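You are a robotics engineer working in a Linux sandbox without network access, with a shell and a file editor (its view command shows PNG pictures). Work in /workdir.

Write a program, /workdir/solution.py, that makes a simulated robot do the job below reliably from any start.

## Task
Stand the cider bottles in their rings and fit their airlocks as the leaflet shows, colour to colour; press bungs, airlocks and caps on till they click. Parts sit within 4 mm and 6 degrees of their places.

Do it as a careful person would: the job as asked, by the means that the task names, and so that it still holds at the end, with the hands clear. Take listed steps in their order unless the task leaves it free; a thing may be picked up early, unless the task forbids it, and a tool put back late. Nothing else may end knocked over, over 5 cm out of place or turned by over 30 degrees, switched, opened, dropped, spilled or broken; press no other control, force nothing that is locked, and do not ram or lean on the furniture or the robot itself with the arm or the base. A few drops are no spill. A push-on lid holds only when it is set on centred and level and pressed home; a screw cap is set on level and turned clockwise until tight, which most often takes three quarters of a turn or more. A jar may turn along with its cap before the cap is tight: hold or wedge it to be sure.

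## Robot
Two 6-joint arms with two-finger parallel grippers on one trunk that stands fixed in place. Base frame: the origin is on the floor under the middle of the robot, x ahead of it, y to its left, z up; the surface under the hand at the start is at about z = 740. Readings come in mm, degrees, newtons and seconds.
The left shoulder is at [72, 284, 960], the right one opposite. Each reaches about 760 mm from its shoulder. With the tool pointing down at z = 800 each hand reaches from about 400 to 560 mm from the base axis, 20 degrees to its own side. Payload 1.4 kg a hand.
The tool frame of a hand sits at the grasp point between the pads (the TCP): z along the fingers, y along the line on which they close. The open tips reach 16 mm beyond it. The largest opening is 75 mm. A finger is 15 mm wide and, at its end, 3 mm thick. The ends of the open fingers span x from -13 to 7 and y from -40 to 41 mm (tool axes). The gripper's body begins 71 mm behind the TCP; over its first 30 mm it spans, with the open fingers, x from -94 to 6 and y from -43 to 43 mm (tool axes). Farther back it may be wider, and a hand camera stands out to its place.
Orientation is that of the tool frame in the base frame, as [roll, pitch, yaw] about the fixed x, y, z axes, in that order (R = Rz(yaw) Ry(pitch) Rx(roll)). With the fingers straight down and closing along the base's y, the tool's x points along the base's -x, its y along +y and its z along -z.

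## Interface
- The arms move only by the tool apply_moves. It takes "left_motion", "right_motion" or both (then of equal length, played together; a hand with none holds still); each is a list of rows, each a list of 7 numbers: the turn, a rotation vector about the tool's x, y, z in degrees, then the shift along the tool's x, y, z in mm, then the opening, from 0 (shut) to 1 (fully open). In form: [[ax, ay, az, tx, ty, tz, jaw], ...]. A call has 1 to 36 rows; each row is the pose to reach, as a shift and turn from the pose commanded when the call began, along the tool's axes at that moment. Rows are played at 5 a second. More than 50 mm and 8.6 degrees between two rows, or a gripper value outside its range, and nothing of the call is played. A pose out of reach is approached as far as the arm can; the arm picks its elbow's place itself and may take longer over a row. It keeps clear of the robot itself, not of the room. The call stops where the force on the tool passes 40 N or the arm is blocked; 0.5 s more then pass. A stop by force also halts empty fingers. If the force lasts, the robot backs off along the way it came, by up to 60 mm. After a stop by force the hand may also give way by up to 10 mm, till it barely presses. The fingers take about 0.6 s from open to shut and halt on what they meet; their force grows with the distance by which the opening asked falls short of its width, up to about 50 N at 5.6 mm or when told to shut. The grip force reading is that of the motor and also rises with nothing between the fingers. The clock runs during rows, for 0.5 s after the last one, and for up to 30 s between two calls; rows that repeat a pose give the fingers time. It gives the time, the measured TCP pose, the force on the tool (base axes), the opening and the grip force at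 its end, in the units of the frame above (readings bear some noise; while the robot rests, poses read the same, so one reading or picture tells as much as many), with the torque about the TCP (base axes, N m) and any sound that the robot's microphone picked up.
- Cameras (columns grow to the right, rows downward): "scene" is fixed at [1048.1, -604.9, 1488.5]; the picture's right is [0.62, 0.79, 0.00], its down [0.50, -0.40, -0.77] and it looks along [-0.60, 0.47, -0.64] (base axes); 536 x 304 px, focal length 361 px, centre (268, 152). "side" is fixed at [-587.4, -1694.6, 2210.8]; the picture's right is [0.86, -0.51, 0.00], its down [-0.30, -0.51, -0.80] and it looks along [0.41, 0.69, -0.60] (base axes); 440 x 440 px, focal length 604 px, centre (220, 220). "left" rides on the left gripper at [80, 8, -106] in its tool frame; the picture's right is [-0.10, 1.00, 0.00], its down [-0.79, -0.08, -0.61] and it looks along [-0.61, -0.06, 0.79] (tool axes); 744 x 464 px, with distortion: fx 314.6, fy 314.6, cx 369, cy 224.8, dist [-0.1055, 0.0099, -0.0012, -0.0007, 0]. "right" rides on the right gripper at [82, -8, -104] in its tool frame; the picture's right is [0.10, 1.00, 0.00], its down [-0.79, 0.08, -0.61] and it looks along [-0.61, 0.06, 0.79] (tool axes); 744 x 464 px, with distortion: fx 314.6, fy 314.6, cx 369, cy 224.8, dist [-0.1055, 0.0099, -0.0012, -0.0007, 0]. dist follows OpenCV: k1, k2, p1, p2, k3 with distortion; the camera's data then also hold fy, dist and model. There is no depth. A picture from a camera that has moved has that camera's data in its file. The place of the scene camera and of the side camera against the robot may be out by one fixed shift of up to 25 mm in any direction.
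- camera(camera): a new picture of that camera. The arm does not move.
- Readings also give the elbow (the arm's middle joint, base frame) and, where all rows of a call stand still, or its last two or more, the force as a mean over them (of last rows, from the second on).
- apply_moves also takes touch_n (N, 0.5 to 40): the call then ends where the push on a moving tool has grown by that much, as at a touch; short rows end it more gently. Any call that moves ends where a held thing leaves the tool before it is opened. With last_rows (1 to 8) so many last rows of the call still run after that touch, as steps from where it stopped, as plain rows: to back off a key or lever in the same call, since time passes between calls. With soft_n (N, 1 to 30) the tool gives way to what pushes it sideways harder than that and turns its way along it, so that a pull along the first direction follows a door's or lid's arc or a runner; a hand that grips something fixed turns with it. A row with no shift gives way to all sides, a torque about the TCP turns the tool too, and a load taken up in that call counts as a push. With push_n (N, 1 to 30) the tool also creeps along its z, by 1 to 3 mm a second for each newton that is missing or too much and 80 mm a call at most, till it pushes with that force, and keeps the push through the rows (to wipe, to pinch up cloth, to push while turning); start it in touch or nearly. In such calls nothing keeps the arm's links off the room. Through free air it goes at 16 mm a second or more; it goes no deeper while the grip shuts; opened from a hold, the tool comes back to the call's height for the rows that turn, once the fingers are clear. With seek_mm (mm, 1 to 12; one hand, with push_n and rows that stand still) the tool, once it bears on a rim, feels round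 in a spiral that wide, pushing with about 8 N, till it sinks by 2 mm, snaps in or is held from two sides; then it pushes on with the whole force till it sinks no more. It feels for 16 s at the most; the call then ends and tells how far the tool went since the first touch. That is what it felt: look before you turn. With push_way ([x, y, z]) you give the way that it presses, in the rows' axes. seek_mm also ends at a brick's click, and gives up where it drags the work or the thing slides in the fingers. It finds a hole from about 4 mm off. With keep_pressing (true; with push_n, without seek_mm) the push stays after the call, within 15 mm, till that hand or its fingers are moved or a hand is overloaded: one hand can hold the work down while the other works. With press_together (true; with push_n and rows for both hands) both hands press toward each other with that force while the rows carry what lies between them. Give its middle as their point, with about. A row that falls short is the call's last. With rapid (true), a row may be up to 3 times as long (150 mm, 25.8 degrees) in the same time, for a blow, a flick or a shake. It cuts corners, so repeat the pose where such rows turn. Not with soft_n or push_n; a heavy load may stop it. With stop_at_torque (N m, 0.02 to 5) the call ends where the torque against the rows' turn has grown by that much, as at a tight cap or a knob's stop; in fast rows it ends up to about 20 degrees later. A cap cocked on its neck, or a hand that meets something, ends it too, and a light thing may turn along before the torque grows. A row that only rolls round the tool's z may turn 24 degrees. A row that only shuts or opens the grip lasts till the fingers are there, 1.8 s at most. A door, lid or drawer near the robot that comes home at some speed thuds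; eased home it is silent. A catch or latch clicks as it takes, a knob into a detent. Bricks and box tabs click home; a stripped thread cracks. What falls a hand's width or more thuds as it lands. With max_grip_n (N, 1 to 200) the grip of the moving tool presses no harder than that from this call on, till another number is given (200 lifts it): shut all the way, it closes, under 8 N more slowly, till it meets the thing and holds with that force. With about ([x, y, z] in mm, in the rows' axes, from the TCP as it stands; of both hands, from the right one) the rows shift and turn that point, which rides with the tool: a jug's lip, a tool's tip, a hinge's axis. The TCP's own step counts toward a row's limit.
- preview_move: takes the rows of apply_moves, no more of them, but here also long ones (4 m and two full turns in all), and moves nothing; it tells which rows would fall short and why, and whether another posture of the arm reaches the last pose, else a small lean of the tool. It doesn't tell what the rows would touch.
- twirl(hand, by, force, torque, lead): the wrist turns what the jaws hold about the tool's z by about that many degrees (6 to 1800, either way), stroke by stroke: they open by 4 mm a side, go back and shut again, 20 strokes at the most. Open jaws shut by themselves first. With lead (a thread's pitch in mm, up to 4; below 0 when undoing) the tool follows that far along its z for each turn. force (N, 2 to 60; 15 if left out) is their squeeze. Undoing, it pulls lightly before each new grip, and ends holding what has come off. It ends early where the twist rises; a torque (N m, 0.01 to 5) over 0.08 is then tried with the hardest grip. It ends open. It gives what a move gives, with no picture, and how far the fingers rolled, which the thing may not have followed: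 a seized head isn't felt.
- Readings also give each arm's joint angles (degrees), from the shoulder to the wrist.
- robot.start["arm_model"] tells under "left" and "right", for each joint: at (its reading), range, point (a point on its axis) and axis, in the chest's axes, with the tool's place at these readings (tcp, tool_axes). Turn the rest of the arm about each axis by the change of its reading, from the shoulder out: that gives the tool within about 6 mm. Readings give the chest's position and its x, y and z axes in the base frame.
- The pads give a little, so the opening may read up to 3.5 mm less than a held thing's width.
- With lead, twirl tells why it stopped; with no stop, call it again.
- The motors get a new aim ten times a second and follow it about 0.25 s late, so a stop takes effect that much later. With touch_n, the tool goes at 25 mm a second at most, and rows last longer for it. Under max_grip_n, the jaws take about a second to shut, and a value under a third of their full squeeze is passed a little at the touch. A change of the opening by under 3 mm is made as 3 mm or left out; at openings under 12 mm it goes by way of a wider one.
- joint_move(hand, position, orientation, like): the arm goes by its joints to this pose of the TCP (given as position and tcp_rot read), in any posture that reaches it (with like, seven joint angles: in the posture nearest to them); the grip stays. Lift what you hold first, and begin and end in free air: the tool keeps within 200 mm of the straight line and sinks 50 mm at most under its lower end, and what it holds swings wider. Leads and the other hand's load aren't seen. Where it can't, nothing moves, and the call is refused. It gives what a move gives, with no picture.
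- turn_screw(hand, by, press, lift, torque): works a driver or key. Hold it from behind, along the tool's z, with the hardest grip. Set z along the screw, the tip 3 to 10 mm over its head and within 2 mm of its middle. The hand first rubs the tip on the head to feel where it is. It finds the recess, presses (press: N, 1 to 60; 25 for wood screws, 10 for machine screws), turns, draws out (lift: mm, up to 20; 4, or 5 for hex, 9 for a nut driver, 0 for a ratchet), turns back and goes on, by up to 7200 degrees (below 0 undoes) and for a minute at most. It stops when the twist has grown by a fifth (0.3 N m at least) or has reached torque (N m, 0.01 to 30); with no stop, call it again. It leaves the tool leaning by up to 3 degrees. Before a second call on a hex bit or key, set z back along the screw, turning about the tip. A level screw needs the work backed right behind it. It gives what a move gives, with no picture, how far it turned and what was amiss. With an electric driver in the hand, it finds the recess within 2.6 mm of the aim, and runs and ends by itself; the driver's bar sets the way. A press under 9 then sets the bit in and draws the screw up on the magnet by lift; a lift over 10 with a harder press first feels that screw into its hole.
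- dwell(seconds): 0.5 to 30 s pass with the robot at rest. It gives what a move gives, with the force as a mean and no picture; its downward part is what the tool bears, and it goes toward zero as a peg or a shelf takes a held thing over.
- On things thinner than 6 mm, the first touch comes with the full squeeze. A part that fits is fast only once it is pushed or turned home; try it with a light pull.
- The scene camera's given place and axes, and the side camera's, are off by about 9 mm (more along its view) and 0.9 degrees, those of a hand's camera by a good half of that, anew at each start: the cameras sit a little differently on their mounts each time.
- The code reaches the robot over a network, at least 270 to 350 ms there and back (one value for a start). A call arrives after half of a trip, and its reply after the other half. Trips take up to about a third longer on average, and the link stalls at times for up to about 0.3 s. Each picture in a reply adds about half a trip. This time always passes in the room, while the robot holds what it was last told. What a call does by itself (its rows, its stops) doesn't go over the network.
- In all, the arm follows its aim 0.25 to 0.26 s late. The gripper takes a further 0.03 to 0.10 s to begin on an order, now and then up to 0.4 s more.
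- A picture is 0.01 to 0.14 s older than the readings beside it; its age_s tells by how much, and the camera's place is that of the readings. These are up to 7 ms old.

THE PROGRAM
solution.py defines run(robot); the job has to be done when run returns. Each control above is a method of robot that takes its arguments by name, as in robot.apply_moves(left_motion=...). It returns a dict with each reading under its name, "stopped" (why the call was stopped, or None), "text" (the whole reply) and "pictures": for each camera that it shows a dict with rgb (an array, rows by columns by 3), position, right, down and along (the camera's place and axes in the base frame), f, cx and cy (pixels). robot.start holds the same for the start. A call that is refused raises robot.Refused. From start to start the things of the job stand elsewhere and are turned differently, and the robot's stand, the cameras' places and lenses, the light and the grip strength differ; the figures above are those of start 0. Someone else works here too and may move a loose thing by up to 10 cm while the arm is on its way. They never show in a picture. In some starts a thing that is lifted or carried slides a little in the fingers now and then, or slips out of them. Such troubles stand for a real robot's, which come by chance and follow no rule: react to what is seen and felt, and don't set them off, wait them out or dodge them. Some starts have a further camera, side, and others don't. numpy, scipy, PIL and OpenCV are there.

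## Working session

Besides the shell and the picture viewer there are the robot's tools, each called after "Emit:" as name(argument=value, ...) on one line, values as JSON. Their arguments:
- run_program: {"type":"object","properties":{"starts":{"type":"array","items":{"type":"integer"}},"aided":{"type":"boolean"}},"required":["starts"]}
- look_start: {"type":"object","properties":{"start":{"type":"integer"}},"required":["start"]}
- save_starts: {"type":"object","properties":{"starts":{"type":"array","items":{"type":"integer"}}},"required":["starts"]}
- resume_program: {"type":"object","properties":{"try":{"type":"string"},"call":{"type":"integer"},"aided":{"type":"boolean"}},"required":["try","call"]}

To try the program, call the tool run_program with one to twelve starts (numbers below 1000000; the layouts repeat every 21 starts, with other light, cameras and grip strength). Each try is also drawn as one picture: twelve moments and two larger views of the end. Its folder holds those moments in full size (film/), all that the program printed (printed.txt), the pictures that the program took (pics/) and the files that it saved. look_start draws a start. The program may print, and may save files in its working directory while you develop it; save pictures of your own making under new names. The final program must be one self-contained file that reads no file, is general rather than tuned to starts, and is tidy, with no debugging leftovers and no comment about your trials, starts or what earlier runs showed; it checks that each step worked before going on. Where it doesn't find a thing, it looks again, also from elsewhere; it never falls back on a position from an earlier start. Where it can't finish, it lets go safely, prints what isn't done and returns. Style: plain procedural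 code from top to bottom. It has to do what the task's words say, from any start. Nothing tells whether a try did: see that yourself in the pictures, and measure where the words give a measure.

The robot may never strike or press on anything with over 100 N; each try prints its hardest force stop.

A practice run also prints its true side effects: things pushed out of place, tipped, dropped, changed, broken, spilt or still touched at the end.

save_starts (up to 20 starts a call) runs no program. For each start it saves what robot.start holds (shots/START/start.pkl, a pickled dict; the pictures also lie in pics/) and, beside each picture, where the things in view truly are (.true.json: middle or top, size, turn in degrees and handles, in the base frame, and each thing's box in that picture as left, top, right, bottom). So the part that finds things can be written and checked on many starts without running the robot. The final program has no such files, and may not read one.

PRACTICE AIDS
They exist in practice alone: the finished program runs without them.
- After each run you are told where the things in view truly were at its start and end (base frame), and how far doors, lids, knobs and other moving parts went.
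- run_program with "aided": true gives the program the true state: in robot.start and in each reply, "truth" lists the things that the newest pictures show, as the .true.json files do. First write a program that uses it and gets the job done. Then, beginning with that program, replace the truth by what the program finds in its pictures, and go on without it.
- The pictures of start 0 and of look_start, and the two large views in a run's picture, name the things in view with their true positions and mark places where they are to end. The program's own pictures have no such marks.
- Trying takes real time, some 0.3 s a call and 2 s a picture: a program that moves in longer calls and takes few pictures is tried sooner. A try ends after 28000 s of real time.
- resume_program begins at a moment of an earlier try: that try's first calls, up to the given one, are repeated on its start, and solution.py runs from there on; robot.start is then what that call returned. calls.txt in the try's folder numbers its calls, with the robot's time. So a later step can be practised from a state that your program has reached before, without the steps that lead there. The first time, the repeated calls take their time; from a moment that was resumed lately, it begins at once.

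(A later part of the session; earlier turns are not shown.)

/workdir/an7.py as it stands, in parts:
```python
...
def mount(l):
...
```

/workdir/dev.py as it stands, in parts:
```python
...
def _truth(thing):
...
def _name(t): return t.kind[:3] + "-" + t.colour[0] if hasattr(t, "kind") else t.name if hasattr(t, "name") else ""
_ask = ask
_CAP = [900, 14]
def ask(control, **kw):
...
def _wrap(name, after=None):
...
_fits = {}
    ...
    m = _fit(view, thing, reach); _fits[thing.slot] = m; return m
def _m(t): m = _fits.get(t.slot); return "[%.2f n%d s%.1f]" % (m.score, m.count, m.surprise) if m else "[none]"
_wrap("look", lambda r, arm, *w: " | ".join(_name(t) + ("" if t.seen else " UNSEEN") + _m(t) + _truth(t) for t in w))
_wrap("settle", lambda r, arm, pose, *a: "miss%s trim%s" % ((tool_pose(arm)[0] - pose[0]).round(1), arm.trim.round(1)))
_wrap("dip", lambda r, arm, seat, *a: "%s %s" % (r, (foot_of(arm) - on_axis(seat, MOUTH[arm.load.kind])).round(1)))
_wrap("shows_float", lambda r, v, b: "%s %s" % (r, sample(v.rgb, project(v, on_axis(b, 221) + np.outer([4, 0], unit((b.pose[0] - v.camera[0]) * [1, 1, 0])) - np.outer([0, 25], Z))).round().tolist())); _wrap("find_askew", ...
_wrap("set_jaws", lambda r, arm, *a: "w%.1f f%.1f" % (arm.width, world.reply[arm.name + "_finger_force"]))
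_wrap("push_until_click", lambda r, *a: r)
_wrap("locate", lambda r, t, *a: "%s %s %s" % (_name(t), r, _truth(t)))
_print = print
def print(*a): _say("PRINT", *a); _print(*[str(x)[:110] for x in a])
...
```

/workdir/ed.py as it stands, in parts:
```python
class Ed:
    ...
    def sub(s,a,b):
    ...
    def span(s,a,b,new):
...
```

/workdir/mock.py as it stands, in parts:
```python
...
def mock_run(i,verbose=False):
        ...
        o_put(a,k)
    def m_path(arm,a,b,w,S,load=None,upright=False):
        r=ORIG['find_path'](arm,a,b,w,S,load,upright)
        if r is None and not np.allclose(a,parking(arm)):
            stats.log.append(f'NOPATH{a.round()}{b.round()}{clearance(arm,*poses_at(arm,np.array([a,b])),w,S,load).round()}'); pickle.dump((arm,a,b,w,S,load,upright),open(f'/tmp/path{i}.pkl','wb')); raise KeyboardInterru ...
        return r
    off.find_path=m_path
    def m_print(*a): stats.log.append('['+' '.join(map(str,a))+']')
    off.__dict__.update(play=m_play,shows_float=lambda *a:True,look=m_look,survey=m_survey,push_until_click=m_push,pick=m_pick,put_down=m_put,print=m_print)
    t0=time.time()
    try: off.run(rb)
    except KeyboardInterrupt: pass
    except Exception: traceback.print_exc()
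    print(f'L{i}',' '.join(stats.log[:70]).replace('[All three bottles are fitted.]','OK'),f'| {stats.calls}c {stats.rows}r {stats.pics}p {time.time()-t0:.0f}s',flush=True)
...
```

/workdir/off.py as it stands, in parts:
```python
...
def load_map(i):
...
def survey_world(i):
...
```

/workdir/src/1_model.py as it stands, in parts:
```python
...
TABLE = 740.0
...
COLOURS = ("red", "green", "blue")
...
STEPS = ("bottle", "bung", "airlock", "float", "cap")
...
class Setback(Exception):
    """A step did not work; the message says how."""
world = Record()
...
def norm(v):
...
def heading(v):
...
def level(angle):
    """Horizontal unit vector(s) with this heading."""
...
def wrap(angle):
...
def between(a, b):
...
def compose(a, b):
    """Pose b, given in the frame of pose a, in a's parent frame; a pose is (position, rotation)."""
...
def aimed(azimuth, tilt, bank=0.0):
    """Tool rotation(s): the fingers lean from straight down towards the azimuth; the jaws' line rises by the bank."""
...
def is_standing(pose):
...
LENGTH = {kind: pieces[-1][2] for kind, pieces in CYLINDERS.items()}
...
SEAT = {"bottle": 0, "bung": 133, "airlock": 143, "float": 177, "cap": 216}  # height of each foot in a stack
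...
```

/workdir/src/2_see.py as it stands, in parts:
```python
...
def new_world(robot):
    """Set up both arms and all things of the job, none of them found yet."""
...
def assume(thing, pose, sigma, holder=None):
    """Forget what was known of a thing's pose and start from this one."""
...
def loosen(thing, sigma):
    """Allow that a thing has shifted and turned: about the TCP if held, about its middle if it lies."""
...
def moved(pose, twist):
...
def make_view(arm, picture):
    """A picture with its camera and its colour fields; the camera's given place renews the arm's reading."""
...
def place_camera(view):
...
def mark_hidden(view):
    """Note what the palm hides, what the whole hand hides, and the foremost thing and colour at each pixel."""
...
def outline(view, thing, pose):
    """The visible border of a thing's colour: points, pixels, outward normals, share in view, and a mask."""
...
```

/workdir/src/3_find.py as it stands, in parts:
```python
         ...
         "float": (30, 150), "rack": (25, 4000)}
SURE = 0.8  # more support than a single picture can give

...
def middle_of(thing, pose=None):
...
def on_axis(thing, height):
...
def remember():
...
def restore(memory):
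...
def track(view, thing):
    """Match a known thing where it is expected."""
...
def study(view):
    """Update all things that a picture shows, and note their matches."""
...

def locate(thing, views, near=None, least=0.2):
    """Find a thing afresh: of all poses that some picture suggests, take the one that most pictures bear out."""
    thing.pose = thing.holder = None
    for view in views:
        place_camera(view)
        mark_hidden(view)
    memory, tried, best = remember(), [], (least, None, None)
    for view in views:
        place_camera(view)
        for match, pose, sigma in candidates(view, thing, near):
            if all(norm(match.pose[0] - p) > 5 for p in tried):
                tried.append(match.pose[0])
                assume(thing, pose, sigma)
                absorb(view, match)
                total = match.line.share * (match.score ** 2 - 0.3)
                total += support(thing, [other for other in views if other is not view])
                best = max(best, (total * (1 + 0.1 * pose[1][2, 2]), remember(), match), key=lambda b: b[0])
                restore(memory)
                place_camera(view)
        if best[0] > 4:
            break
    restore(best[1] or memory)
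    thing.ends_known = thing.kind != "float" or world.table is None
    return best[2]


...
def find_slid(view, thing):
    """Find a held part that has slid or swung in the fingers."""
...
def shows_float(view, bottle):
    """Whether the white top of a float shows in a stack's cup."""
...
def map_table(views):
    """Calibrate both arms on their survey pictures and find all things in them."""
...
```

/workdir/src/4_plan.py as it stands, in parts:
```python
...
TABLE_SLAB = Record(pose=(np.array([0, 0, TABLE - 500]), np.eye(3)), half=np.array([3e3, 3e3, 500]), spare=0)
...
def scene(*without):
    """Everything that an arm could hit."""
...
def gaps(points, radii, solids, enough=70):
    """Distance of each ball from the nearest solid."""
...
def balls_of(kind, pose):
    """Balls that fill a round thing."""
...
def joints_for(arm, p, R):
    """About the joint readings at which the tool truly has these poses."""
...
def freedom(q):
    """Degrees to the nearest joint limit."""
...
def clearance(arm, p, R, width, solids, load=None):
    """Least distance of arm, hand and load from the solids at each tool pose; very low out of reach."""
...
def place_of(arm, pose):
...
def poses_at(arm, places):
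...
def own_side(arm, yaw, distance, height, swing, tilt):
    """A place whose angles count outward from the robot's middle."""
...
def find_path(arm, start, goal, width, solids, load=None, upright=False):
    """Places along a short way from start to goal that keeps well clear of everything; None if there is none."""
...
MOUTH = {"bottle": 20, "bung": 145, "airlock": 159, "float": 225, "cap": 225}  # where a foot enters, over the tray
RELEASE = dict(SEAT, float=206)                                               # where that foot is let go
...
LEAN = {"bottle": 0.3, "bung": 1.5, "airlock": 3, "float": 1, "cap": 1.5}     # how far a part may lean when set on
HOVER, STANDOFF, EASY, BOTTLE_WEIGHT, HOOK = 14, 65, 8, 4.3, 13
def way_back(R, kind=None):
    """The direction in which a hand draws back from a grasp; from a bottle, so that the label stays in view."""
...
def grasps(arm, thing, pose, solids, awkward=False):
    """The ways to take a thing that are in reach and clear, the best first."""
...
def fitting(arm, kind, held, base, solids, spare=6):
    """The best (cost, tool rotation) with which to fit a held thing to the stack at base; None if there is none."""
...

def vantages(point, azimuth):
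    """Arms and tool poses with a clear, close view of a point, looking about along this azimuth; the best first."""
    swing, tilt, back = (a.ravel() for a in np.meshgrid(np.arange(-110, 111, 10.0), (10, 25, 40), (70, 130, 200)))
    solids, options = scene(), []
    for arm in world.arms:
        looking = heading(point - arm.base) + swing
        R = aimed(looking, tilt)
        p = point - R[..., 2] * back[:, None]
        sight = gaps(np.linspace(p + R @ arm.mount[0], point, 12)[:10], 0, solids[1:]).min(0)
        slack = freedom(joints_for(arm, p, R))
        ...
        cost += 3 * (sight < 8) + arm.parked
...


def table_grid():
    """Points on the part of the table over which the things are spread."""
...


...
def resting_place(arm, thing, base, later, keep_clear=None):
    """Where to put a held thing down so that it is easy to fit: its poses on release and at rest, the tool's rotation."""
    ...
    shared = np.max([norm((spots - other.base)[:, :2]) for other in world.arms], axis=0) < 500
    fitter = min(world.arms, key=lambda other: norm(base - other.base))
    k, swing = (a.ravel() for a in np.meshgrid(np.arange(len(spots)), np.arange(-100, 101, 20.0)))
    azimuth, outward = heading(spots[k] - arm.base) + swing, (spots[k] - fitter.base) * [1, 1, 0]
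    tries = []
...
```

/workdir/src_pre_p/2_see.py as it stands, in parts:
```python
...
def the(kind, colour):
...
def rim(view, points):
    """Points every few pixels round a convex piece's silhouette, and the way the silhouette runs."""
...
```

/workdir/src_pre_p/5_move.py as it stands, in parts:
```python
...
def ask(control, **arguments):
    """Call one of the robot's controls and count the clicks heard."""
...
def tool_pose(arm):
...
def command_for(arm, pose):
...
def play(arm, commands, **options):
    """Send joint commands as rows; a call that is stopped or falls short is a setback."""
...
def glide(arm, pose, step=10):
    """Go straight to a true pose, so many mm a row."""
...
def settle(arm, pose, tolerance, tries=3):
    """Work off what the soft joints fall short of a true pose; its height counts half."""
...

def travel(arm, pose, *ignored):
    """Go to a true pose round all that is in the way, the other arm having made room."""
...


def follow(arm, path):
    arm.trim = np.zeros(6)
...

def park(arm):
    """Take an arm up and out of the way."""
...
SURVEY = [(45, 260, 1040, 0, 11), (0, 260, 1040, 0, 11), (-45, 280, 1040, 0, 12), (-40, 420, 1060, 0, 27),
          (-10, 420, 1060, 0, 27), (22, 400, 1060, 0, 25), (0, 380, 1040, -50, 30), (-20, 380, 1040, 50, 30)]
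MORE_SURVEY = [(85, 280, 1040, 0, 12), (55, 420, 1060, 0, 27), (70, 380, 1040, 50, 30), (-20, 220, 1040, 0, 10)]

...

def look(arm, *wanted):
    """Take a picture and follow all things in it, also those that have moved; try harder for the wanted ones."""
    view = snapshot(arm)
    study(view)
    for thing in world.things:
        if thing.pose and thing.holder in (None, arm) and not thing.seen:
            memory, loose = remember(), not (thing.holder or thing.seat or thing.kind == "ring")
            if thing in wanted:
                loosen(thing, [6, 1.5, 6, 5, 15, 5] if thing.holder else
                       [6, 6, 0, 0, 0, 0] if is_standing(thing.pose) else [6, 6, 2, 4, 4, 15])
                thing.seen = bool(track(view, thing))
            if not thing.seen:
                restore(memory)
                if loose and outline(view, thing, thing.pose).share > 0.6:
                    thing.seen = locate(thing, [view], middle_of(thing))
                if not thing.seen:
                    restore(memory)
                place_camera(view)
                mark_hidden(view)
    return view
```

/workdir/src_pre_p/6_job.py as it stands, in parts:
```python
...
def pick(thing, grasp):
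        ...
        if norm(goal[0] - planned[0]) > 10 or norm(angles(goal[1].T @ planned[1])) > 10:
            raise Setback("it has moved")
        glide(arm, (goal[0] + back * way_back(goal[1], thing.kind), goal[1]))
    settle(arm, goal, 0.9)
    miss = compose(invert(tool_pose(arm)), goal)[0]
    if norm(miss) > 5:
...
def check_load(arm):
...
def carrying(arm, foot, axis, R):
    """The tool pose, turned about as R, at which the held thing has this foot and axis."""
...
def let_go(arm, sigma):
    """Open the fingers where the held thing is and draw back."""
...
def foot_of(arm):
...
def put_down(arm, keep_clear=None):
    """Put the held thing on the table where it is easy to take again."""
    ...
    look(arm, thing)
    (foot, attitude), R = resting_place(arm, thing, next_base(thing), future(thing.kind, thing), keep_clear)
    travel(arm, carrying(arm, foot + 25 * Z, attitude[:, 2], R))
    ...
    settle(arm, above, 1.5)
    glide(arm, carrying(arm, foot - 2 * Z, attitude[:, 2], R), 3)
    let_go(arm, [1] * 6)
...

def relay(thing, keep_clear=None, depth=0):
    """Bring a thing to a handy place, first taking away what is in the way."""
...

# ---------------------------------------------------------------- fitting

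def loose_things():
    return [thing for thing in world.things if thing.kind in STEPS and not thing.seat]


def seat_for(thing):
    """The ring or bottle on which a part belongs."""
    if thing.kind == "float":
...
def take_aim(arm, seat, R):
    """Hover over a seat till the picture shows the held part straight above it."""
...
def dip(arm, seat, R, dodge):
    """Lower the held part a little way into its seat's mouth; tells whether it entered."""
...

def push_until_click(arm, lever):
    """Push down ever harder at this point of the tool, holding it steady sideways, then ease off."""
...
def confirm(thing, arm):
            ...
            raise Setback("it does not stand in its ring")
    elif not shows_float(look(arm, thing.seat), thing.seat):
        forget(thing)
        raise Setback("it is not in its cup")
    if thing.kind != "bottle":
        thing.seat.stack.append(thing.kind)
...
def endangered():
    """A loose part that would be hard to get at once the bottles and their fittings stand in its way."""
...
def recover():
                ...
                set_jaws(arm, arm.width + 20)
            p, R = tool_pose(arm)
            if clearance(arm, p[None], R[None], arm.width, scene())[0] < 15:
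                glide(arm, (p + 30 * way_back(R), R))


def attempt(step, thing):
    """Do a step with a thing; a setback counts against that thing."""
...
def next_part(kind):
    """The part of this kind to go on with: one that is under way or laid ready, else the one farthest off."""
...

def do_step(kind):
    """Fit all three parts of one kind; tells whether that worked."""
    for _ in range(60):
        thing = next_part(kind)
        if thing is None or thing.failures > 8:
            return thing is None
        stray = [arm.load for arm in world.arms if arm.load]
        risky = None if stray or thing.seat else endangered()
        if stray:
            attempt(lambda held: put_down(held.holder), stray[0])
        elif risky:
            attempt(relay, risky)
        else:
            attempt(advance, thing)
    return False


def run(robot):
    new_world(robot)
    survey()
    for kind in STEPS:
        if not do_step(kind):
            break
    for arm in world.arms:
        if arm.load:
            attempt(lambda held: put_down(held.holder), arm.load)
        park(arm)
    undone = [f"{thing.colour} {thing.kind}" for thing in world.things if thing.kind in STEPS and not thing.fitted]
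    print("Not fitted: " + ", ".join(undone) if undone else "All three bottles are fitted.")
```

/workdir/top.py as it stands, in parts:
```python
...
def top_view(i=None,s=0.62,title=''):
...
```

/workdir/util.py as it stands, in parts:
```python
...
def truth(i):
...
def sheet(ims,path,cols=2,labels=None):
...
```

View /workdir/start0/pics/000_scene.png

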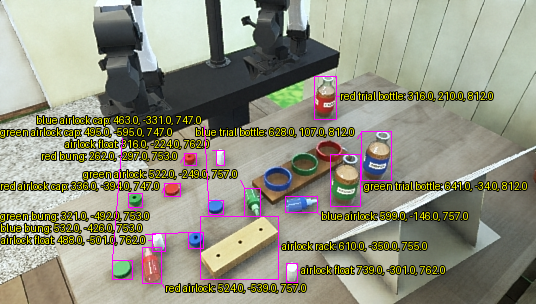

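```bash
cd /workdir && cat off.py rp.py t20.py replay.py t29.py tr.sh dips.py; ls exp runs; nproc; grep -n "lying(" *.py src/*.py | grep -v solution.py
```

```text
import sys, glob, time, pickle
import util
for f in sorted(glob.glob('/workdir/src/[0-9]_*.py')): exec(compile(open(f).read(),f,'exec'))
np.set_printoptions(precision=2,suppress=True,linewidth=190)
def views_of(L):
    V=[]
    for l in L:
        take_readings(l['r']); V.append(make_view(world.arms[l['hand']=='right'],l['pic']))
    return V
def true_things(T):
    out=[]
    for t in T:
        w=t['name'].split(); kind=w[-1]; colour={'float':'white','rack':'yellow'}.get(kind,w[0]); c=np.array(t['centre'],float)
        if kind=='airlock': R=turn(Z*(t['yaw']+90))@turn(Y*-t['tilt']); p=c-41*R[:,2]
        else: R=turn(Z*t['yaw']); p=c.copy(); p[2]=t['foot_top_z'][0]
        out.append((kind,colour,p,R))
    return out
def draw(view,lines,scale=1):
    im=cv2.resize(view.lens['rgb'].astype(np.uint8),None,fx=scale,fy=scale,interpolation=cv2.INTER_CUBIC)
    for px,col in lines:
        for u,v in px: cv2.circle(im,(int((u+.5)*scale),int((v+.5)*scale)),0 if scale<2 else 1,col,-1)
    return im
def anchor(i,kinds=('bung','cap','bottle','airlock','float')):
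    T=true_things(util.truth(i)); used=[]
    for k,c,p,R in T:
        if k not in kinds: continue
        t=next((t for t in world.things if t.kind==k and t.colour==c and t.pose is None),None)
        if t is not None and not any(u==(k,c) and norm(p-q)<5 for u,q in used): assume(t,(p,R),[.3,.3,.3,.3,.3,.3]); used.append(((k,c),p))
def overlay(view,scale=1,things=None):
    place_camera(view); mark_hidden(view); lines=[]
    for t in things or world.things:
        if t.pose:
            l=outline(view,t,pose_in(view,t))
            if len(l.points):
                o,f=edge_offsets(view,t.colour,l,2); g=f&(abs(o)<1)
                lines+=[(l.pixels[g],(255,255,0)),(l.pixels[~g],(255,0,255))]
    im=draw(view,lines,scale)
    for c in cv2.findContours(view.behind_hand,cv2.RETR_LIST,cv2.CHAIN_APPROX_NONE)[0]: cv2.polylines(im,[c*scale],True,(0,255,255))
    return im
def load_map(i):
    world.arms,world.things,world.cov,world.leaflet=pickle.load(open(f'/workdir/maps/{i}.pkl','rb'))
    for k,c,p,R in true_things(util.truth(i)):
        if k in('cap','bottle') and the(k,c).pose is None: the(k,c).pose=(p,R)

def survey_world(i):
    L=util.survey(i); new_world(Record(start=dict(L[0]['r'],pictures={h:next(l['pic'] for l in L if l['hand']==h) for h in('left','right')}),Refused=ValueError)); return L
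from off import *
import off
def load_run(run):
    d=glob.glob(f'/workdir/runs/{run}*')[0]; return pickle.load(open(d+'/log.pkl','rb'))
def pic_of(entry):
    (k,p),=entry[1]['pictures'].items(); return dict(p,rgb=cv2.imdecode(p['rgb'],cv2.IMREAD_UNCHANGED))
def state(run,n,LOG):
    vars(world).update(pickle.load(open(f'/tmp/w_{run}_{n}.pkl','rb')))
    for x in world.things: x.squash=getattr(x,"squash",0)
    (h,p),=LOG[n-1][1]['pictures'].items(); arm=world.arms[h=='right']
    v=make_view(arm,pic_of(LOG[n-1])); let_play(arm,v.q); place_camera(v); mark_hidden(v); return v
if __name__=='__main__':
    start,LOG=load_run(sys.argv[1]); n=list(map(int,sys.argv[2:]))
    util.sheet([pic_of(LOG[k-1])['rgb'] for k in n],'view/a.png',2,n)
"""t20.py RUN:n ... cropped hand pictures (the last picture at or before call n)"""
from rp import *
ims=[];N=[];logs={}
for a in sys.argv[1:]:
    run,n=a.split(':'); n=int(n); LOG=logs.setdefault(run,None) or load_run(run)[1]; logs[run]=LOG
    while not LOG[n-1][1]['pictures']: n-=1
    im=pic_of(LOG[n-1])['rgb']; ims.append(cv2.resize(im[0:330,250:490],None,fx=1.3,fy=1.3,interpolation=cv2.INTER_CUBIC)); N.append(n)
util.sheet(ims,'view/a.png',min(5,len(ims)),N)
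"""python replay.py RUN n1 n2 ... : replays a run's own program on its log; pickles the world just before calls n (1-based) are answered"""
import sys,glob,pickle,cv2,os,copy
d=glob.glob(f'/workdir/runs/{sys.argv[1]}*')[0]; stops=sorted(map(int,sys.argv[2:]))
start,LOG=pickle.load(open(d+'/log.pkl','rb'))
src=open(d+'/solution.py').read().split('# ======== development wrapper')[0]
G={'__name__':'__main__'}; exec(compile(src,'sol','exec'),G); Record=G['Record']
class Done(BaseException): pass
class Rb:
    class Refused(Exception): pass
    n=0
    def call(s,**kw):
        s.n+=1
        if s.n in stops:
            w=G['world']; pickle.dump({k:v for k,v in vars(w).items() if k!='robot'},open(f'/tmp/w_{sys.argv[1]}_{s.n}.pkl','wb'))
            if s.n==stops[-1]: raise Done
        k,r=LOG[s.n-1]; assert set(k)==set(kw),(s.n,set(k),set(kw))
        return dict(r,pictures={h:dict(p,rgb=cv2.imdecode(p['rgb'],cv2.IMREAD_UNCHANGED)) for h,p in r['pictures'].items()})
    camera=apply_moves=call
rb=Rb(); rb.start=start
try: G['run'](rb)
except Done: pass
"""t29.py RUN:n ... overlays after the study of picture n"""
from rp import *
ims=[]
for a in sys.argv[1:]:
    run,n=a.split(':'); n=int(n); start,LOG=load_run(run); v=state(run,n,LOG); study(v)
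    im=overlay(v,3); ims.append(im[0:1150,780:1450].copy())
util.sheet(ims,'view/a.png',3)
#!/bin/bash
# tr.sh RUNDIRPREFIX from to
awk -v a=$2 -v b=$3 '$1>=a && $1<=b' /workdir/runs/$1*/trace.txt | sed -E 's/ est\[[^]]*\]//g; s/ +/ /g; s/\[ /[/g; s/\. / /g' | cut -c1-170
import glob,re,sys
for kind in ('bot','bun','air','flo','cap'):
    print('==',kind)
    for d in sorted(glob.glob(f'runs/{sys.argv[1]}_*')):
        out=[];cur=None
        for l in open(d+'/trace.txt'):
            m=re.search(r'pick (\w+)-(\w)\s+\[\s*(\S+)\s+(\S+)',l)
            if m: cur=m.group(1); tilt=m.group(4).rstrip('.')
            if ' insert ' in l and cur==kind: out.append(f' | t{tilt}:')
            m=re.search(r'dip (\w+) \[(.*)\]',l)
            if m and cur==kind: out.append(m.group(1)[0]+'('+','.join('%.0f'%float(x) for x in m.group(2).split())+')')
        if out and (kind!='bot' or 'F' in ''.join(out)): print(d[-3:],''.join(out)[:230].replace('-0','0'))
exp:
base.py
cal.py
e1.py
e10.py
e11.py
e2.py
e3.py
e4.py
e5.py
e6.py
e7.py
e8.py
e9.py
prev.py
wrist.py

runs:
003_start0
004_start0
005_start0
005_start21
005_start3
005_start42
006_start21
007_start21
008_start21
009_start21
010_start21
011_start21
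012_start21
013_start21
014_start21
016_start116
016_start117
016_start118
016_start119
016_start120
016_start121
016_start122
016_start123
016_start124
016_start125
017_start109
018_start105
018_start106
018_start107
018_start108
018_start110
018_start111
018_start112
018_start113
018_start114
018_start115
019_start116
019_start117
019_start118
019_start119
019_start120
019_start121
019_start122
019_start123
019_start124
019_start125
020_start21
021_start21
022_start21
023_start23
023_start24
023_start26
023_start27
023_start28
023_start30
024_start0
024_start3
025_start128
025_start129
025_start131
025_start132
025_start133
025_start135
025_start136
025_start137
026_start3
2
p.py:13:e.sub('''def lying(yaw):
```

```bash
cd /workdir && cat > p.py <<'EOF'
from ed import Ed
e=Ed('5_move.py')
e.span('def travel','def follow','''def room_at(arm, pose, *ignored):
    return clearance(arm, pose[0][None], pose[1][None], arm.width, scene(*ignored))[0]


def way_to(arm, pose):
    load = arm.load and balls_of(arm.load.kind, arm.load.pose)
    return find_path(arm, place_of(arm, tool_pose(arm)), place_of(arm, pose), arm.width, scene(), load, arm.burden > 0)


def travel(arm, pose):
    """Go to a true pose round all that is in the way, the other arm having made room."""
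    for other in world.arms:
        if other is not arm and not other.parked and not other.load:
            park(other)
    path = way_to(arm, pose)
    if path is None:
        raise Setback("no free way")
    follow(arm, path)


''')
e.span('MORE_SURVEY =','def look(arm','''MORE_SURVEY = [(85, 280, 1040, 0, 12), (55, 420, 1060, 0, 27), (70, 380, 1040, 50, 30), (25, 530, 1010, 0, 37),
               (0, 530, 1010, 0, 37), (-25, 530, 1010, 0, 37), (-20, 220, 1040, 0, 10)]


def snapshot(arm):
    return make_view(arm, ask(world.robot.camera, camera=arm.name)["pictures"][arm.name])


def stations(places, arms):
    return [(arm, poses_at(arm, own_side(arm, *place))) for arm in arms for place in places]


def views_from(posts):
    """Pictures from those of these arms and tool poses that can be reached."""
    views = []
    for arm, pose in posts:
        if room_at(arm, pose) > 15 and way_to(arm, pose) is not None:
            arm.jaw = 1.0
            travel(arm, pose)
            views.append(snapshot(arm))
    return views


def survey():
    """Map the table with both hand cameras."""
    views = []
    for arm in sorted(world.arms, key=lambda arm: arm.side * arm.reading[0][1]):
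        views.append(snapshot(arm))
        park(arm)
    views += views_from(stations(SURVEY, world.arms))
    map_table(views)
    for arm in world.arms[::-1]:
        if not all(thing.pose for thing in world.things):
            more = views_from(stations(MORE_SURVEY, [arm]))
            for view in more:
                study(view)
            views = more + views
            locate_missing(views, SURE)
    locate_missing(views, LIKELY)
    if not all(the("ring", colour).pose for colour in COLOURS):
        raise Setback("the three rings are not found")
    world.table = table_grid()


def search(thing):
    """Look for a thing: first from close to where it was last seen, then from all round."""
    thing.lost, posts, views = False, stations(SURVEY + MORE_SURVEY, world.arms), []
    if thing.last_seen is not None:
        spot = np.r_[thing.last_seen[:2], TABLE + LENGTH[thing.kind]]
        posts.sort(key=lambda post: norm(post[1][0] + 250 * post[1][1][:, 2] - spot))
        outward = heading(spot - nearest_arm(spot).base)
        posts[:0] = [post for swing in (0, 70, -70) for post in vantages(spot, outward + swing, (130, 200))[:1]]
    for post in posts:
        for view in views_from([post]):
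            study(view)
            views.insert(0, view)
            if len(views) in (2, 3, 5, 8, 12, 18) and locate(thing, views, least=SURE):
                return
    if not locate(thing, views):
        raise Setback("not found")


def forget(thing):
    if thing.pose:
        thing.last_seen = tool_pose(thing.holder)[0] if thing.holder else middle_of(thing)
    thing.pose = thing.holder = thing.seat = None
    thing.lost, thing.laid_ready = True, False


''')
e.span('def look(arm',None,'''def look(arm, *wanted):
    """Take a picture and follow all things in it, also those that have moved; try harder for the wanted ones."""
    view = snapshot(arm)
    study(view)
    for thing in world.things:
        if thing.pose and thing.holder in (None, arm) and not thing.seen:
            memory, loose = remember(), not (thing.holder or thing.seat or thing.kind == "ring")
            if thing in wanted:
                loosen(thing, [6, 1.5, 6, 5, 15, 5] if thing.holder else
                       [6, 6, 0, 0, 0, 0] if is_standing(thing.pose) else [6, 6, 2, 4, 4, 15])
                thing.seen = track(view, thing)
            if not thing.seen:
                restore(memory)
                if loose and outline(view, thing, thing.pose).share > 0.6:
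                    thing.seen = locate(thing, [view], middle_of(thing))
                if not thing.seen:
                    restore(memory)
                place_camera(view)
                mark_hidden(view)
    if arm.load and not (arm.load.seen and arm.load.seen.score > 0.72):
        arm.load.seen = find_slid(view, arm.load) or arm.load.seen
    return view


def look_at(point, azimuth, *wanted):
    """Look at a point from close by, about along this azimuth."""
    for arm, pose in vantages(point, azimuth, (70, 130))[:12]:
        if way_to(arm, pose) is not None:
            arm.jaw = 1.0
            travel(arm, pose)
            return look(arm, *wanted)
    raise Setback("no place to look from")
''')

e=Ed('4_plan.py')
e.span('def vantages','def table_grid','''def nearest_arm(point):
    return min(world.arms, key=lambda arm: norm(point - arm.base))


def vantages(point, azimuth, distances):
    """Arms and tool poses with a clear, close view of a point, looking about along this azimuth; the best first."""
    swing, tilt, back = (a.ravel() for a in np.meshgrid(np.arange(-110, 111, 10.0), (10, 25, 40), distances))
    solids, options = scene(), []
    for arm in world.arms:
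        looking = heading(point - arm.base) + swing
        R = aimed(looking, tilt)
        p = point - R[..., 2] * back[:, None]
        sight = gaps(np.linspace(p + R @ arm.mount[0], point, 12)[:9], 0, solids[1:]).min(0)
        cost = np.abs(wrap(looking - azimuth)) / 25 + np.abs(swing) / 80 + np.abs(tilt - 25) / 20 + back / 100
        cost += 3 * (sight < 8) + arm.parked
        fine = (clearance(arm, p, R, 75, solids) > 22) & (freedom(joints_for(arm, p, R)) > 6)
        options += [(cost[k], arm, (p[k], R[k])) for k in np.flatnonzero(fine)]
    return [option[1:] for option in sorted(options, key=lambda option: option[0])]


''')
e.sub('''    fitter = min(world.arms, key=lambda other: norm(base - other.base))
''','')
e.sub('(spots[k] - fitter.base)','(spots[k] - nearest_arm(base).base)')

e=Ed('3_find.py')
e.sub('SURE = 0.8  # more support than a single picture can give','LIKELY, SURE = 0.2, 0.8  # support for a pose: what one picture can give, and what takes several')
e.sub('near=None, least=0.2):','near=None, least=LIKELY):')
e.sub('''    thing.ends_known = thing.kind != "float" or world.table is None
    return best[2]
''','''    thing.ends_known &= not best[2] or thing.kind != "float" or world.table is None
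    return best[2]


def locate_missing(views, least):
    for thing in world.things:
        if not thing.pose:
            locate(thing, views, least=least)
''')

e=Ed('6_job.py')
e.sub('''            raise Setback("it has moved")
''','''            raise Setback("it has moved")
        if room_at(arm, goal, thing) < -2:
            raise Setback("something is in the way")
''')
e.sub('''    (foot, attitude), R = resting_place(''','''    (foot, attitude), rest, R = resting_place(''')
e.span('''    glide(arm, carrying(arm, foot - 2 * Z''','def relay','''    glide(arm, carrying(arm, foot - 0.8 * Z, attitude[:, 2], R), 3)
    let_go(arm, [1] * 6)
    thing.laid_ready, spread = thing.kind != "bottle", 3 + between(attitude[:, 2], rest[1][:, 2]) / 6
    assume(thing, rest, [spread, spread, 0.4, 0.3, 0.3, 0] if is_standing(rest) else [spread, spread, 1, 2, 2, 5])


''')
e.span('def dip','def push_until_click','''def dip(arm, mouth, R):
    """Lower the held part straight into a mouth, a little way."""
    close = carrying(arm, mouth + 4 * Z, Z, R)
    glide(arm, close, 5)
    settle(arm, close, 1.0 if arm.load.kind == "float" else 0.6, 5)
    play(arm, [command_for(arm, carrying(arm, mouth - Z * depth, Z, R)) for depth in (0.5, 5)])


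def hook_on(arm, mouth, R):
    """Hook the near edge of the held cap over a rim, draw it up against the cup and swing it down."""
    ahead = level(heading(R[:, 1]) - 90)
    steps = ((-4, 9, 1), (-4, 1.5, 1), (-1, 1.2, 1), (2, 1, 1), (2, 0, 0.7), (2, -1.5, 0.4), (1.5, -3, 0.1), (1, -5, 0))
    poses = [carrying(arm, mouth + forth * ahead + up * Z, Z - ahead * share * np.tan(np.radians(HOOK)), R)
             for forth, up, share in steps]
    glide(arm, poses[0], 5)
    glide(arm, poses[1], 4)
    settle(arm, poses[1], 0.8)
    play(arm, [command_for(arm, pose) for pose in poses[2:]])


def sink(arm, seat, R, dodge):
    """Lower a part that has entered its seat all the way; tells whether it went down, and straight."""
    thing, goal = arm.load, on_axis(seat, RELEASE[arm.load.kind])
    glide(arm, carrying(arm, goal - Z + dodge, Z, R), 3)
    if thing.kind != "float":
        loosen(thing, [1.5, 0.3, 1.5, 1, 4, 1])
        look(arm, thing, seat)
    foot, attitude = compose(tool_pose(arm), thing.pose)
    if (foot - goal)[2] < (MOUTH[thing.kind] - RELEASE[thing.kind]) / 2 and between(attitude[:, 2], Z) < 8:
        return True
    glide(arm, moved(tool_pose(arm), np.r_[12 * Z, 0 * X]), 4)
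    return False


def insert(arm, seat):
    """Set the held part on its seat, aiming by eye and feeling round where it lands on the rim."""
    thing = arm.load
    kind = thing.kind
    look(arm, thing)
    way = fitting(arm, kind, thing.pose, seat.pose[0], scene(), 2)
    if way is None:
        raise Setback("it lies badly in the fingers")
    R = way[1]
    ahead, left = level(heading(R[:, 1]) - np.array([90, 0]))
    travel(arm, carrying(arm, on_axis(seat, MOUTH[kind] + HOVER) - 30 * ahead, Z, R))
    check_load(arm)
    loosen(seat, [0.7, 0.7, 0, 0, 0, 0])
    look(arm, thing, seat)
    for count, (forth, across) in enumerate(DODGES):
        take_aim(arm, seat, R)
        if room_at(arm, carrying(arm, on_axis(seat, RELEASE[kind]), Z, R)) < -3:
            raise Setback("it lies badly in the fingers")
        dodge = (forth * ahead + across * left) * (1.5 if kind in ("bottle", "float") else 1)
        mouth = on_axis(seat, MOUTH[kind]) + dodge
        (hook_on if kind == "cap" and count % 4 != 3 else dip)(arm, mouth, R)
        if (mouth - foot_of(arm))[2] > 2 and sink(arm, seat, R, dodge / 2):
            let_go(arm, [1] * 6)
            thing.seat = seat
            return assume(thing, (on_axis(seat, SEAT[kind]), np.eye(3)), [1.5, 1.5, 1, LEAN[kind], LEAN[kind], 0])
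        loosen(thing, [0.2, 0, 0.2, 0, 2, 0])
    raise Setback("it does not go in")


''')
e.sub('''# ---------------------------------------------------------------- fitting

''','''# ---------------------------------------------------------------- fitting

# Where to try a seat's mouth, one after another: so far beyond and to the left of where it is seen.
DODGES = ((0, 0), (1.5, 0), (-1.5, 0), (1, 1.3), (1, -1.3), (3.2, 0), (-1, 1.3), (-1, -1.3), (-3.2, 0), (0, 0),
          (3, 1.5), (3, -1.5))


''')
e.sub('''    elif not shows_float(look(arm, thing.seat), thing.seat):
        forget(thing)
        raise Setback("it is not in its cup")
''','''    else:
        cup = on_axis(thing.seat, MOUTH["float"])
        views = (look_at(cup, heading(cup - arm.base) + swing, thing.seat) for swing in (0, 50))
        if not any(shows_float(view, thing.seat) for view in views):
            forget(thing)
            raise Setback("it is not in its cup")
''')
e.sub('''            p, R = tool_pose(arm)
            if clearance(arm, p[None], R[None], arm.width, scene())[0] < 15:
                glide(arm, (p + 30 * way_back(R), R))
''','''            p, R = tool_pose(arm)
            if room_at(arm, (p, R)) < 15:
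                glide(arm, (p + 30 * way_back(R), R))
''')
e.span('def do_step',None,'''def do_step(kind):
    """Fit all three parts of one kind; tells whether that worked."""
    for _ in range(80):
        thing = next_part(kind)
        if thing is None or thing.failures > 10:
            return thing is None
        held = [arm.load for arm in world.arms if arm.load]
        lost = [part for part in loose_things() if part.lost and not part.pose]
        if held:
            attempt(lambda part: put_down(part.holder), held[0])
        elif lost:
            attempt(search, lost[0])
        elif not thing.seat and (risky := endangered()):
            attempt(relay, risky)
        else:
            attempt(advance, thing)
    return False


def run(robot):
    new_world(robot)
    try:
        survey()
        all(do_step(kind) for kind in STEPS)
        for arm in world.arms:
            if arm.load:
                attempt(lambda part: put_down(part.holder), arm.load)
            park(arm)
    except (Setback, robot.Refused) as setback:
        print(f"Stopped: {setback}")
    undone = [f"{thing.colour} {thing.kind}" for thing in world.things if thing.kind in STEPS and not thing.fitted]
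    print("Not fitted: " + ", ".join(undone) if undone else "All three bottles are fitted.")
''')
EOF
python p.py && python - <<'EOF'
s=open('/workdir/dev.py').read()
s=s.replace('''_wrap("dip", lambda r, arm, seat, *a: "%s %s" % (r, (foot_of(arm) - on_axis(seat, MOUTH[arm.load.kind])).round(1)))''',
'''for _n in ("dip", "hook_on"): _wrap(_n, lambda r, arm, mouth, R: "%s %s" % ((mouth - foot_of(arm))[2] > 2, (foot_of(arm) - mouth).round(1)))
_wrap("sink", lambda r, *a: r); _wrap("find_slid", lambda r, v, t: "%s %s" % (r and round(r.score, 2), _truth(t)))''')
s=s.replace('''_wrap("find_askew", lambda r, v, t: "%s %s" % (r, _truth(t)))''','''_wrap("find_askew", lambda r, v, t: "%s %s" % (bool(r), _truth(t)))''')
s=s.replace('''(_name(t), r, _truth(t))''','''(_name(t), r and round(r.score, 2), _truth(t))''')
s=s.replace('''def _m(t): m = _fits.get(t.slot);''','''def _m(t): m = t.seen or _fits.get(t.slot);''')
s=s.replace('_CAP = [900, 14]','_CAP = [1150, 16]')
open('/workdir/dev.py','w').write(s)
s=open('/workdir/dips.py').read()
s=s.replace('''r'dip (\\w+) \\[(.*)\\]',l''','''r'(?:dip|hook_on) (\\w+) \\[(.*)\\]',l''').replace('''out.append(m.group(1)[0]+'('+','.join('%.0f'%float(x) for x in m.group(2).split())+')')''','''out.append(m.group(1)[0].lower() if 'hook' in l else m.group(1)[0])
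            if 'sink False' in l and cur==kind: out.append('!')''')
open('/workdir/dips.py','w').write(s)
s=open('/workdir/mock.py').read()
s=s.replace("shows_float=lambda *a:True,","shows_float=lambda *a:True,")
open('/workdir/mock.py','w').write(s)
EOF
cat exp/wrist.py; (timeout 570 bash both.sh mock.py > mock.out; cut -c1-330 mock.out)
```

```text
def _run(robot):
    new_world(robot)
    for arm in sorted(world.arms, key=lambda arm: arm.side * arm.reading[0][1]):
        park(arm)
    L, Rr = world.arms
    follow(L, [place_of(L, tool_pose(L)), place_of(L, (np.array([400, 230, 1010.]), aimed(-90., 50.)))])
    for place in ([10, 400, 930, 0, 0, 0], [10, 420, 960, 0, 50, 0], [45, 400, 930, 0, 0, 0], [45, 330, 930, -50, -20, 0], [25, 380, 930, 80, 0, 0], [70, 380, 980, 0, 30, 0], [15, 400, 960, -70, 40, 0]):
        try:
            follow(Rr, [place_of(Rr, tool_pose(Rr)), np.array(place, float)])
        except Setback as e: print(e)
        snapshot(L)
L0 bot-g:r42 bot-b:l44 bot-r:r36 bun-b:r16 bun-g:r20 bun-r:l36(c6) air-b:r24> air-b:r-24 air-g:r12> air-g:r-24 air-r:r16> air-r:l-24 flo-w:r48(c11) flo-w:r32(c9) flo-w:r28(c9) cap-g:r28 cap-b:r28 cap-r:r38(c6) OK | 397c 2570r 114p 24s
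L1 bun-r:r28> [green bung: no hand can get at it] [green bung: no hand can get at it] [green bung: no hand can get at it] [green bung: no hand can get at it] bot-g:l36 bot-b:l36 bot-r:l36 bun-r:l16 bun-b:r40(c7) [green bung: no hand can get at it] [green bung: no hand can get at it] [green bung: no hand can get at it] [green bun
L2 cap-b:l24> flo-w:l16> flo-w:l42> bot-r:l42 bot-b:l36 bot-g:l32 bun-r:l52(c9) bun-b:l24 bun-g:l28 air-r:l24b10s15h42> air-r:l-24 air-g:r16b10s0h72> air-g:l-24(c6) air-b:l44> air-b:l-12 flo-w:l24(c8) flo-w:l24(c8) flo-w:l24(c8) cap-b:l24 cap-r:l24 cap-g:l24 OK | 433c 2526r 126p 42s
L3 bot-g:l36 bot-b:l36 bot-r:l32 bun-r:r42> bun-r:l16 bun-g:r38(c7) bun-b:l28 air-b:r44> air-b:l-24 air-g:r52b10s-15h56> air-g:l-24 air-r:r16> air-r:l-24 flo-w:l24(c8) flo-w:r48(c12) flo-w:r36(c9) cap-b:r40 cap-r:r16> cap-r:l24 cap-g:l28 OK | 428c 2750r 122p 37s
L4 bot-r:l36 bot-g:l32 bot-b:l32 bun-r:l20 bun-g:l16 bun-b:l16 air-b:l20> air-b:l-24(c7) air-g:l16> air-g:l-24(c6) air-r:l-16(c6) flo-w:l40(c10) flo-w:l16(c7) flo-w:l4> flo-w:l16(c7) cap-r:l52(c7) cap-b:l16 cap-g:l16 OK | 404c 2403r 114p 44s
L5 air-g:l16> bot-g:l36 bot-r:l36 bot-b:l36 flo-w:r48> bun-r:r56> bun-r:l12 bun-g:l40(c7) bun-b:l16 air-g:l-16 air-r:r12b-20s0h21(c9)> air-r:l-20 air-b:l32b0s15h72> air-b:l-24(c6) flo-w:l20(c8) flo-w:l24(c10) NOPATH[   7.  358. 1047.    0.   25.   -0.][  3. 470. 844.  82.  24.   0.][52.  4.] | 306c 1938r 89p 34s
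L6 flo-w:r48> bot-b:l42 bot-g:l36 bot-r:l32 bun-g:r24 bun-r:r36(c6) [red bung: it lies badly in the fingers]> bun-r:l16 bun-b:r16 air-b:r32> air-b:r-24 air-r:r28> air-r:l-24 air-g:r-24(c6) flo-w:l28(c8) flo-w:l42(c11) flo-w:r28(c9) cap-r:r44(c6) cap-g:r32 cap-b:r24 OK | 412c 2526r 121p 34s
L7 LIMIT9 bot-b:l36 bot-g:l36 bot-r:l32 bun-b:r40> bun-b:l16 bun-g:l56(c9) bun-r:l16 air-g:r42b10s-15h72> air-g:l-12 air-b:l32b10s0h42> air-b:l-20 air-r:r16> air-r:l-24 flo-w:l46(c10) flo-w:l20(c9) flo-w:l42(c11) cap-r:r20> cap-r:l20 cap-b:l20 cap-g:l20 OK | 431c 2682r 122p 44s
L8 air-r:l36> flo-w:l54> bot-r:l36 bot-b:l36 bot-g:l32 bun-g:l56(c10) bun-b:r42(c7) bun-r:r16> bun-r:l16 air-r:l-16 air-g:r48> air-g:l-28(c9) air-b:r28b0s-15h21> air-b:r16> air-b:l-12 flo-w:l28(c8) flo-w:l28(c8) flo-w:l40(c10) cap-b:r46(c6) cap-g:l28 cap-r:l28 OK | 442c 2756r 126p 38s
L9 bot-g:l36 bot-b:r36 bot-r:l32 bun-b:l54(c10) bun-g:r38(c7) bun-r:r16> bun-r:l16 air-g:r40(c7)> air-g:l-24 air-r:r16> air-r:l-20(c6) air-b:r-24 flo-w:r56> flo-w:l28(c8) flo-w:r48(c11) flo-w:l38(c11) cap-g:l28 cap-r:l52(c10) cap-b:l36 OK | 415c 2650r 118p 37s
L10 bot-g:l36 bot-b:l36 bot-r:l36 bun-r:l44(c8) bun-g:l32(c7) bun-b:l24 LIMIT4 air-r:l50b0s15h72(c7)> air-r:l-24(c6) air-g:l4> air-g:l-24 air-b:l16> air-b:l-20 flo-w:l24(c8) flo-w:l20(c8) flo-w:l20(c8) cap-b:l36 cap-r:l24 cap-g:l20 OK | 394c 2355r 114p 37s
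L11 bot-b:l40> bot-g:l38 bot-r:l36 bot-b:r36 bun-r:r50(c8) bun-g:r28 bun-b:r24 air-g:r20> air-g:r-24 air-r:r-16(c6) air-b:r-16 flo-w:r48(c11) flo-w:r38(c10) flo-w:r32(c9) cap-b:r32 cap-g:r36 cap-r:l40 OK | 384c 2331r 110p 21s
L12 air-b:l36b0s-15h42> bot-r:l36 bot-g:l36 bot-b:l32 bun-g:r56(c9)> bun-g:l20 bun-r:r16> bun-r:l16 bun-b:r28 air-b:l-16 air-g:r52> air-g:l-24 air-r:r24b20s-30h21(c10)> air-r:l-24 flo-w:r48> flo-w:l24(c8) flo-w:l28(c8) flo-w:l36(c9) cap-g:r46(c7) cap-r:l40 cap-b:l32 OK | 440c 2827r 126p 44s
L13 bot-g:l54 bot-b:l36 bot-r:l36 bun-b:r24 bun-g:l32 bun-r:l20 air-b:r44b10s15h42> air-b:r-24(c6) air-g:r36> air-g:l-24 air-r:r16> air-r:l-24 flo-w:r52> flo-w:l24(c8) flo-w:r46(c12) flo-w:r36(c9) cap-b:r32 cap-r:l24 cap-g:r42(c6) OK | 412c 2694r 118p 30s
L14 cap-b:l32> bot-b:l36 bot-r:l36 bot-g:l36 bun-r:l50(c9) [red bung: it lies badly in the fingers]> bun-r:l16 bun-g:l28 bun-b:l16 air-r:l40b-10s-30h56(c7)> air-r:l-20 air-g:r16> air-g:l-24 air-b:l16> air-b:l-24 flo-w:l20(c10) flo-w:l32(c9) flo-w:l24(c8) cap-b:l24 cap-g:l20 cap-r:l20 OK | 419c 2456r 125p 40s
L15 bot-g:r38 bot-b:r50 bot-r:l36 bun-r:r40(c7) [red bung: it lies badly in the fingers]> bun-r:l24 bun-g:r28 bun-b:r16 air-r:r20> air-r:l-16 air-g:r16> air-g:r-20 air-b:r16> air-b:r-24 flo-w:r48(c12) flo-w:r38(c9) flo-w:r24(c8) cap-g:r28 cap-b:r24 cap-r:l32 OK | 409c 2490r 121p 31s
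L16 cap-g:l36> cap-b:l24> air-g:l32> air-b:l46> bot-b:l36 bot-g:l36 bot-r:l36 bun-r:r16> bun-r:l16 bun-g:l36(c6) bun-b:l20 air-g:l-12 air-b:l-24 air-r:l16> air-r:l-24 flo-w:r50> flo-w:l28(c8) flo-w:r16> flo-w:l28(c8) flo-w:l32(c9) cap-g:l28 cap-b:l28 cap-r:l28 OK | 450c 2757r 134p 45s
L17 cap-b:l42> flo-w:l32> flo-w:l16> bot-b:l36 bot-r:l36 bot-g:l36 bun-g:l50(c8) bun-b:l50(c8) bun-r:l16 air-r:r28> air-r:l-12(c6) air-b:l16> air-b:l-16 air-g:l-24(c8) flo-w:l28(c8) flo-w:l28(c8) flo-w:l46(c11) cap-b:l28 cap-r:l44(c6) cap-g:l24 OK | 415c 2412r 122p 36s
L18 [red cap: no hand can get at it] [red cap: no hand can get at it] [red cap: no hand can get at it] [red cap: no hand can get at it] cap-g:r28> air-g:l32> bot-g:l36 bot-b:r36 bot-r:l36 bun-b:r28 bun-r:r16> bun-r:l16 bun-g:r38(c6) air-g:r-24(c6) air-r:r16> air-r:l-24 air-b:r-24 flo-w:r40> flo-w:l28(c8) flo-w:l36(c9) flo-w:l40(
L19 cap-r:l16> flo-w:l32> bot-g:l44 bot-r:l36 bot-b:l36 bun-g:r28> bun-g:l16 bun-r:l38(c6) LIMIT6 [red bung: it lies badly in the fingers]> bun-r:l16 bun-b:l16 flo-w:r24> air-g:r54b10s15h42(c7)> air-g:l-24 air-r:l16> air-r:l-16(c6) air-b:r16> air-b:l-12(c6) flo-w:l24(c8) flo-w:l24(c8) flo-w:l56(c15) cap-r:l28 cap-g:l24 cap-b:l24
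L20 bot-b:l38 bot-r:l36 bot-g:r36 bun-g:r42(c7) bun-r:r38(c7) bun-b:r20 air-r:r16b10s0h72> air-r:l-24 air-g:r16> air-g:l-24 air-b:r16> air-b:r-24 flo-w:r56(c12) flo-w:l54(c12) flo-w:r32(c10) cap-b:r28 cap-r:l28 cap-g:r36 OK | 400c 2573r 114p 26s
```

```bash
cd /workdir && cat top.py && python - <<'EOF'
from off import *
for i,(k,c) in ((1,('bung','green')),(18,('cap','red')),(5,('float','white'))):
    survey_world(i); load_map(i); world.table=table_grid()
    for t in world.things:
        if t.kind==k and t.colour==c:
            print(i,k,c,t.pose[0],[ (norm((t.pose[0]-a.base)[:2]).round(),heading(t.pose[0]-a.base).round()) for a in world.arms], 'alone:',[len(grasps(a,t,t.pose,[TABLE_SLAB],True)) for a in world.arms],'scene:',[len(grasps(a,t,t.pose,scene(t),True)) for a in world.arms])
            print('  near',[(o.kind,o.colour,norm((middle_of(o)-middle_of(t))[:2]).round()) for o in world.things if o.pose and o is not t and norm(middle_of(o)-middle_of(t))<170])
    print([ (x['name'],x['centre']) for x in util.truth(i) if k in x['name'] and (c in x['name'] or c=='white')])
EOF
```

```text
from off import *
def top_view(i=None,s=0.62,title=''):
    W=int(1500*s); H=int(820*s); im=np.full((H,W,3),235,np.uint8)
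    def px(p): p=np.atleast_2d(p); return np.c_[(750-p[:,1])*s,(860-p[:,0])*s].astype(np.int32)
    col={'red':(220,30,30),'green':(20,160,40),'blue':(30,60,220),'yellow':(210,170,40),'white':(120,120,120)}
    for a in world.arms:
        for r in (300,520,600,716): cv2.circle(im,tuple(px(a.base)[0].tolist()),int(r*s),(200,200,200),1)
    if world.leaflet:
        (c,R),h=world.leaflet; cv2.polylines(im,[cv2.convexHull(px(c+block((-h[0],h[0]),(-h[1],h[1]),(-140,))@R.T))],True,(0,0,0))
    for t in sorted(world.things,key=lambda t:t.kind!='rack'):
        if t.pose:
            for pts,_ in pieces_of(t,t.pose):
                hull=cv2.convexHull(px(pts))
                if t.kind in('ring','cap'): cv2.polylines(im,[hull],True,col[t.colour],2)
                else: cv2.fillPoly(im,[hull],col[t.colour])
    cv2.putText(im,title,(5,20),0,.7,(0,0,0),2)
    return im
if __name__=='__main__':
    ims=[]
    for i in map(int,sys.argv[1:]):
        load_map(i); ims.append(top_view(title=f'L{i}'))
    util.sheet(ims,'view/top.png',2)Traceback (most recent call last):
  File "<stdin>", line 6, in <module>
  File "/workdir/src/4_plan.py", line 270, in grasps
    cost += np.random.default_rng(thing.failures).uniform(-1, 1, len(cost)) * min(thing.failures, 3) / 2
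                                  ^^^^^^^^^^^^^^
AttributeError: 'types.SimpleNamespace' object has no attribute 'failures'
```

```bash
cd /workdir && python - <<'EOF'
from off import *
import top
ims=[]
for i,(k,c) in ((1,('bung','green')),(18,('cap','red')),(5,('float','white'))):
    survey_world(i); load_map(i); world.table=table_grid(); ims.append(top.top_view(title=f'L{i}',s=0.5))
    for t in world.things:
        t.failures=0; t.stack=[t.kind]
    for t in world.things:
        if t.kind==k and t.colour==c:
            print(i,k,c,t.pose[0],[ (int(norm((t.pose[0]-a.base)[:2])),int(heading(t.pose[0]-a.base))) for a in world.arms], 'alone:',[len(grasps(a,t,t.pose,[TABLE_SLAB],True)) for a in world.arms],'scene:',[len(grasps(a,t,t.pose,scene(t),True)) for a in world.arms])
            print('  near',[(o.kind,o.colour,int(norm((middle_of(o)-middle_of(t))[:2]))) for o in world.things if o.pose and o is not t and norm(middle_of(o)-middle_of(t))<170])
    print([ (x['name'],x['centre']) for x in util.truth(i) if k in x['name'] and (c in x['name'] or c=='white')])
util.sheet(ims,'view/top.png',2)
EOF
```

```text
1 bung green [ 726.66 -130.39  739.27] [(793, -32), (687, 14)] alone: [0, 78] scene: [0, 0]
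  near [('bung', 'blue', 149), ('cap', 'blue', 95), ('rack', 'yellow', 135)]
[('green bung', [728.0, -132.0, 753.0])]
18 cap red [748.97 -89.57 740.36] [(791, -29), (720, 16)] alone: [0, 0] scene: [0, 0]
  near [('float', 'white', 87)]
[('red airlock cap', [748.0, -91.0, 747.0])]
5 float white [530.91 342.08 739.64] [(472, 5), (796, 53)] alone: [906, 0] scene: [507, 0]
  near [('ring', 'red', 86), ('ring', 'green', 126), ('bottle', 'green', 93), ('airlock', 'blue', 150)]
5 float white [ 716.13 -132.64  741.14] [(785, -33), (677, 14)] alone: [0, 232] scene: [0, 176]
  near [('bung', 'red', 51), ('airlock', 'red', 107)]
5 float white [295.75 117.23 740.1 ] [(298, -37), (479, 60)] alone: [794, 602] scene: [794, 594]
  near [('ring', 'blue', 153)]
[('airlock float', [536.0, 342.0, 762.0]), ('airlock float', [721.0, -133.0, 762.0]), ('airlock float', [300.0, 118.0, 762.0])]
```

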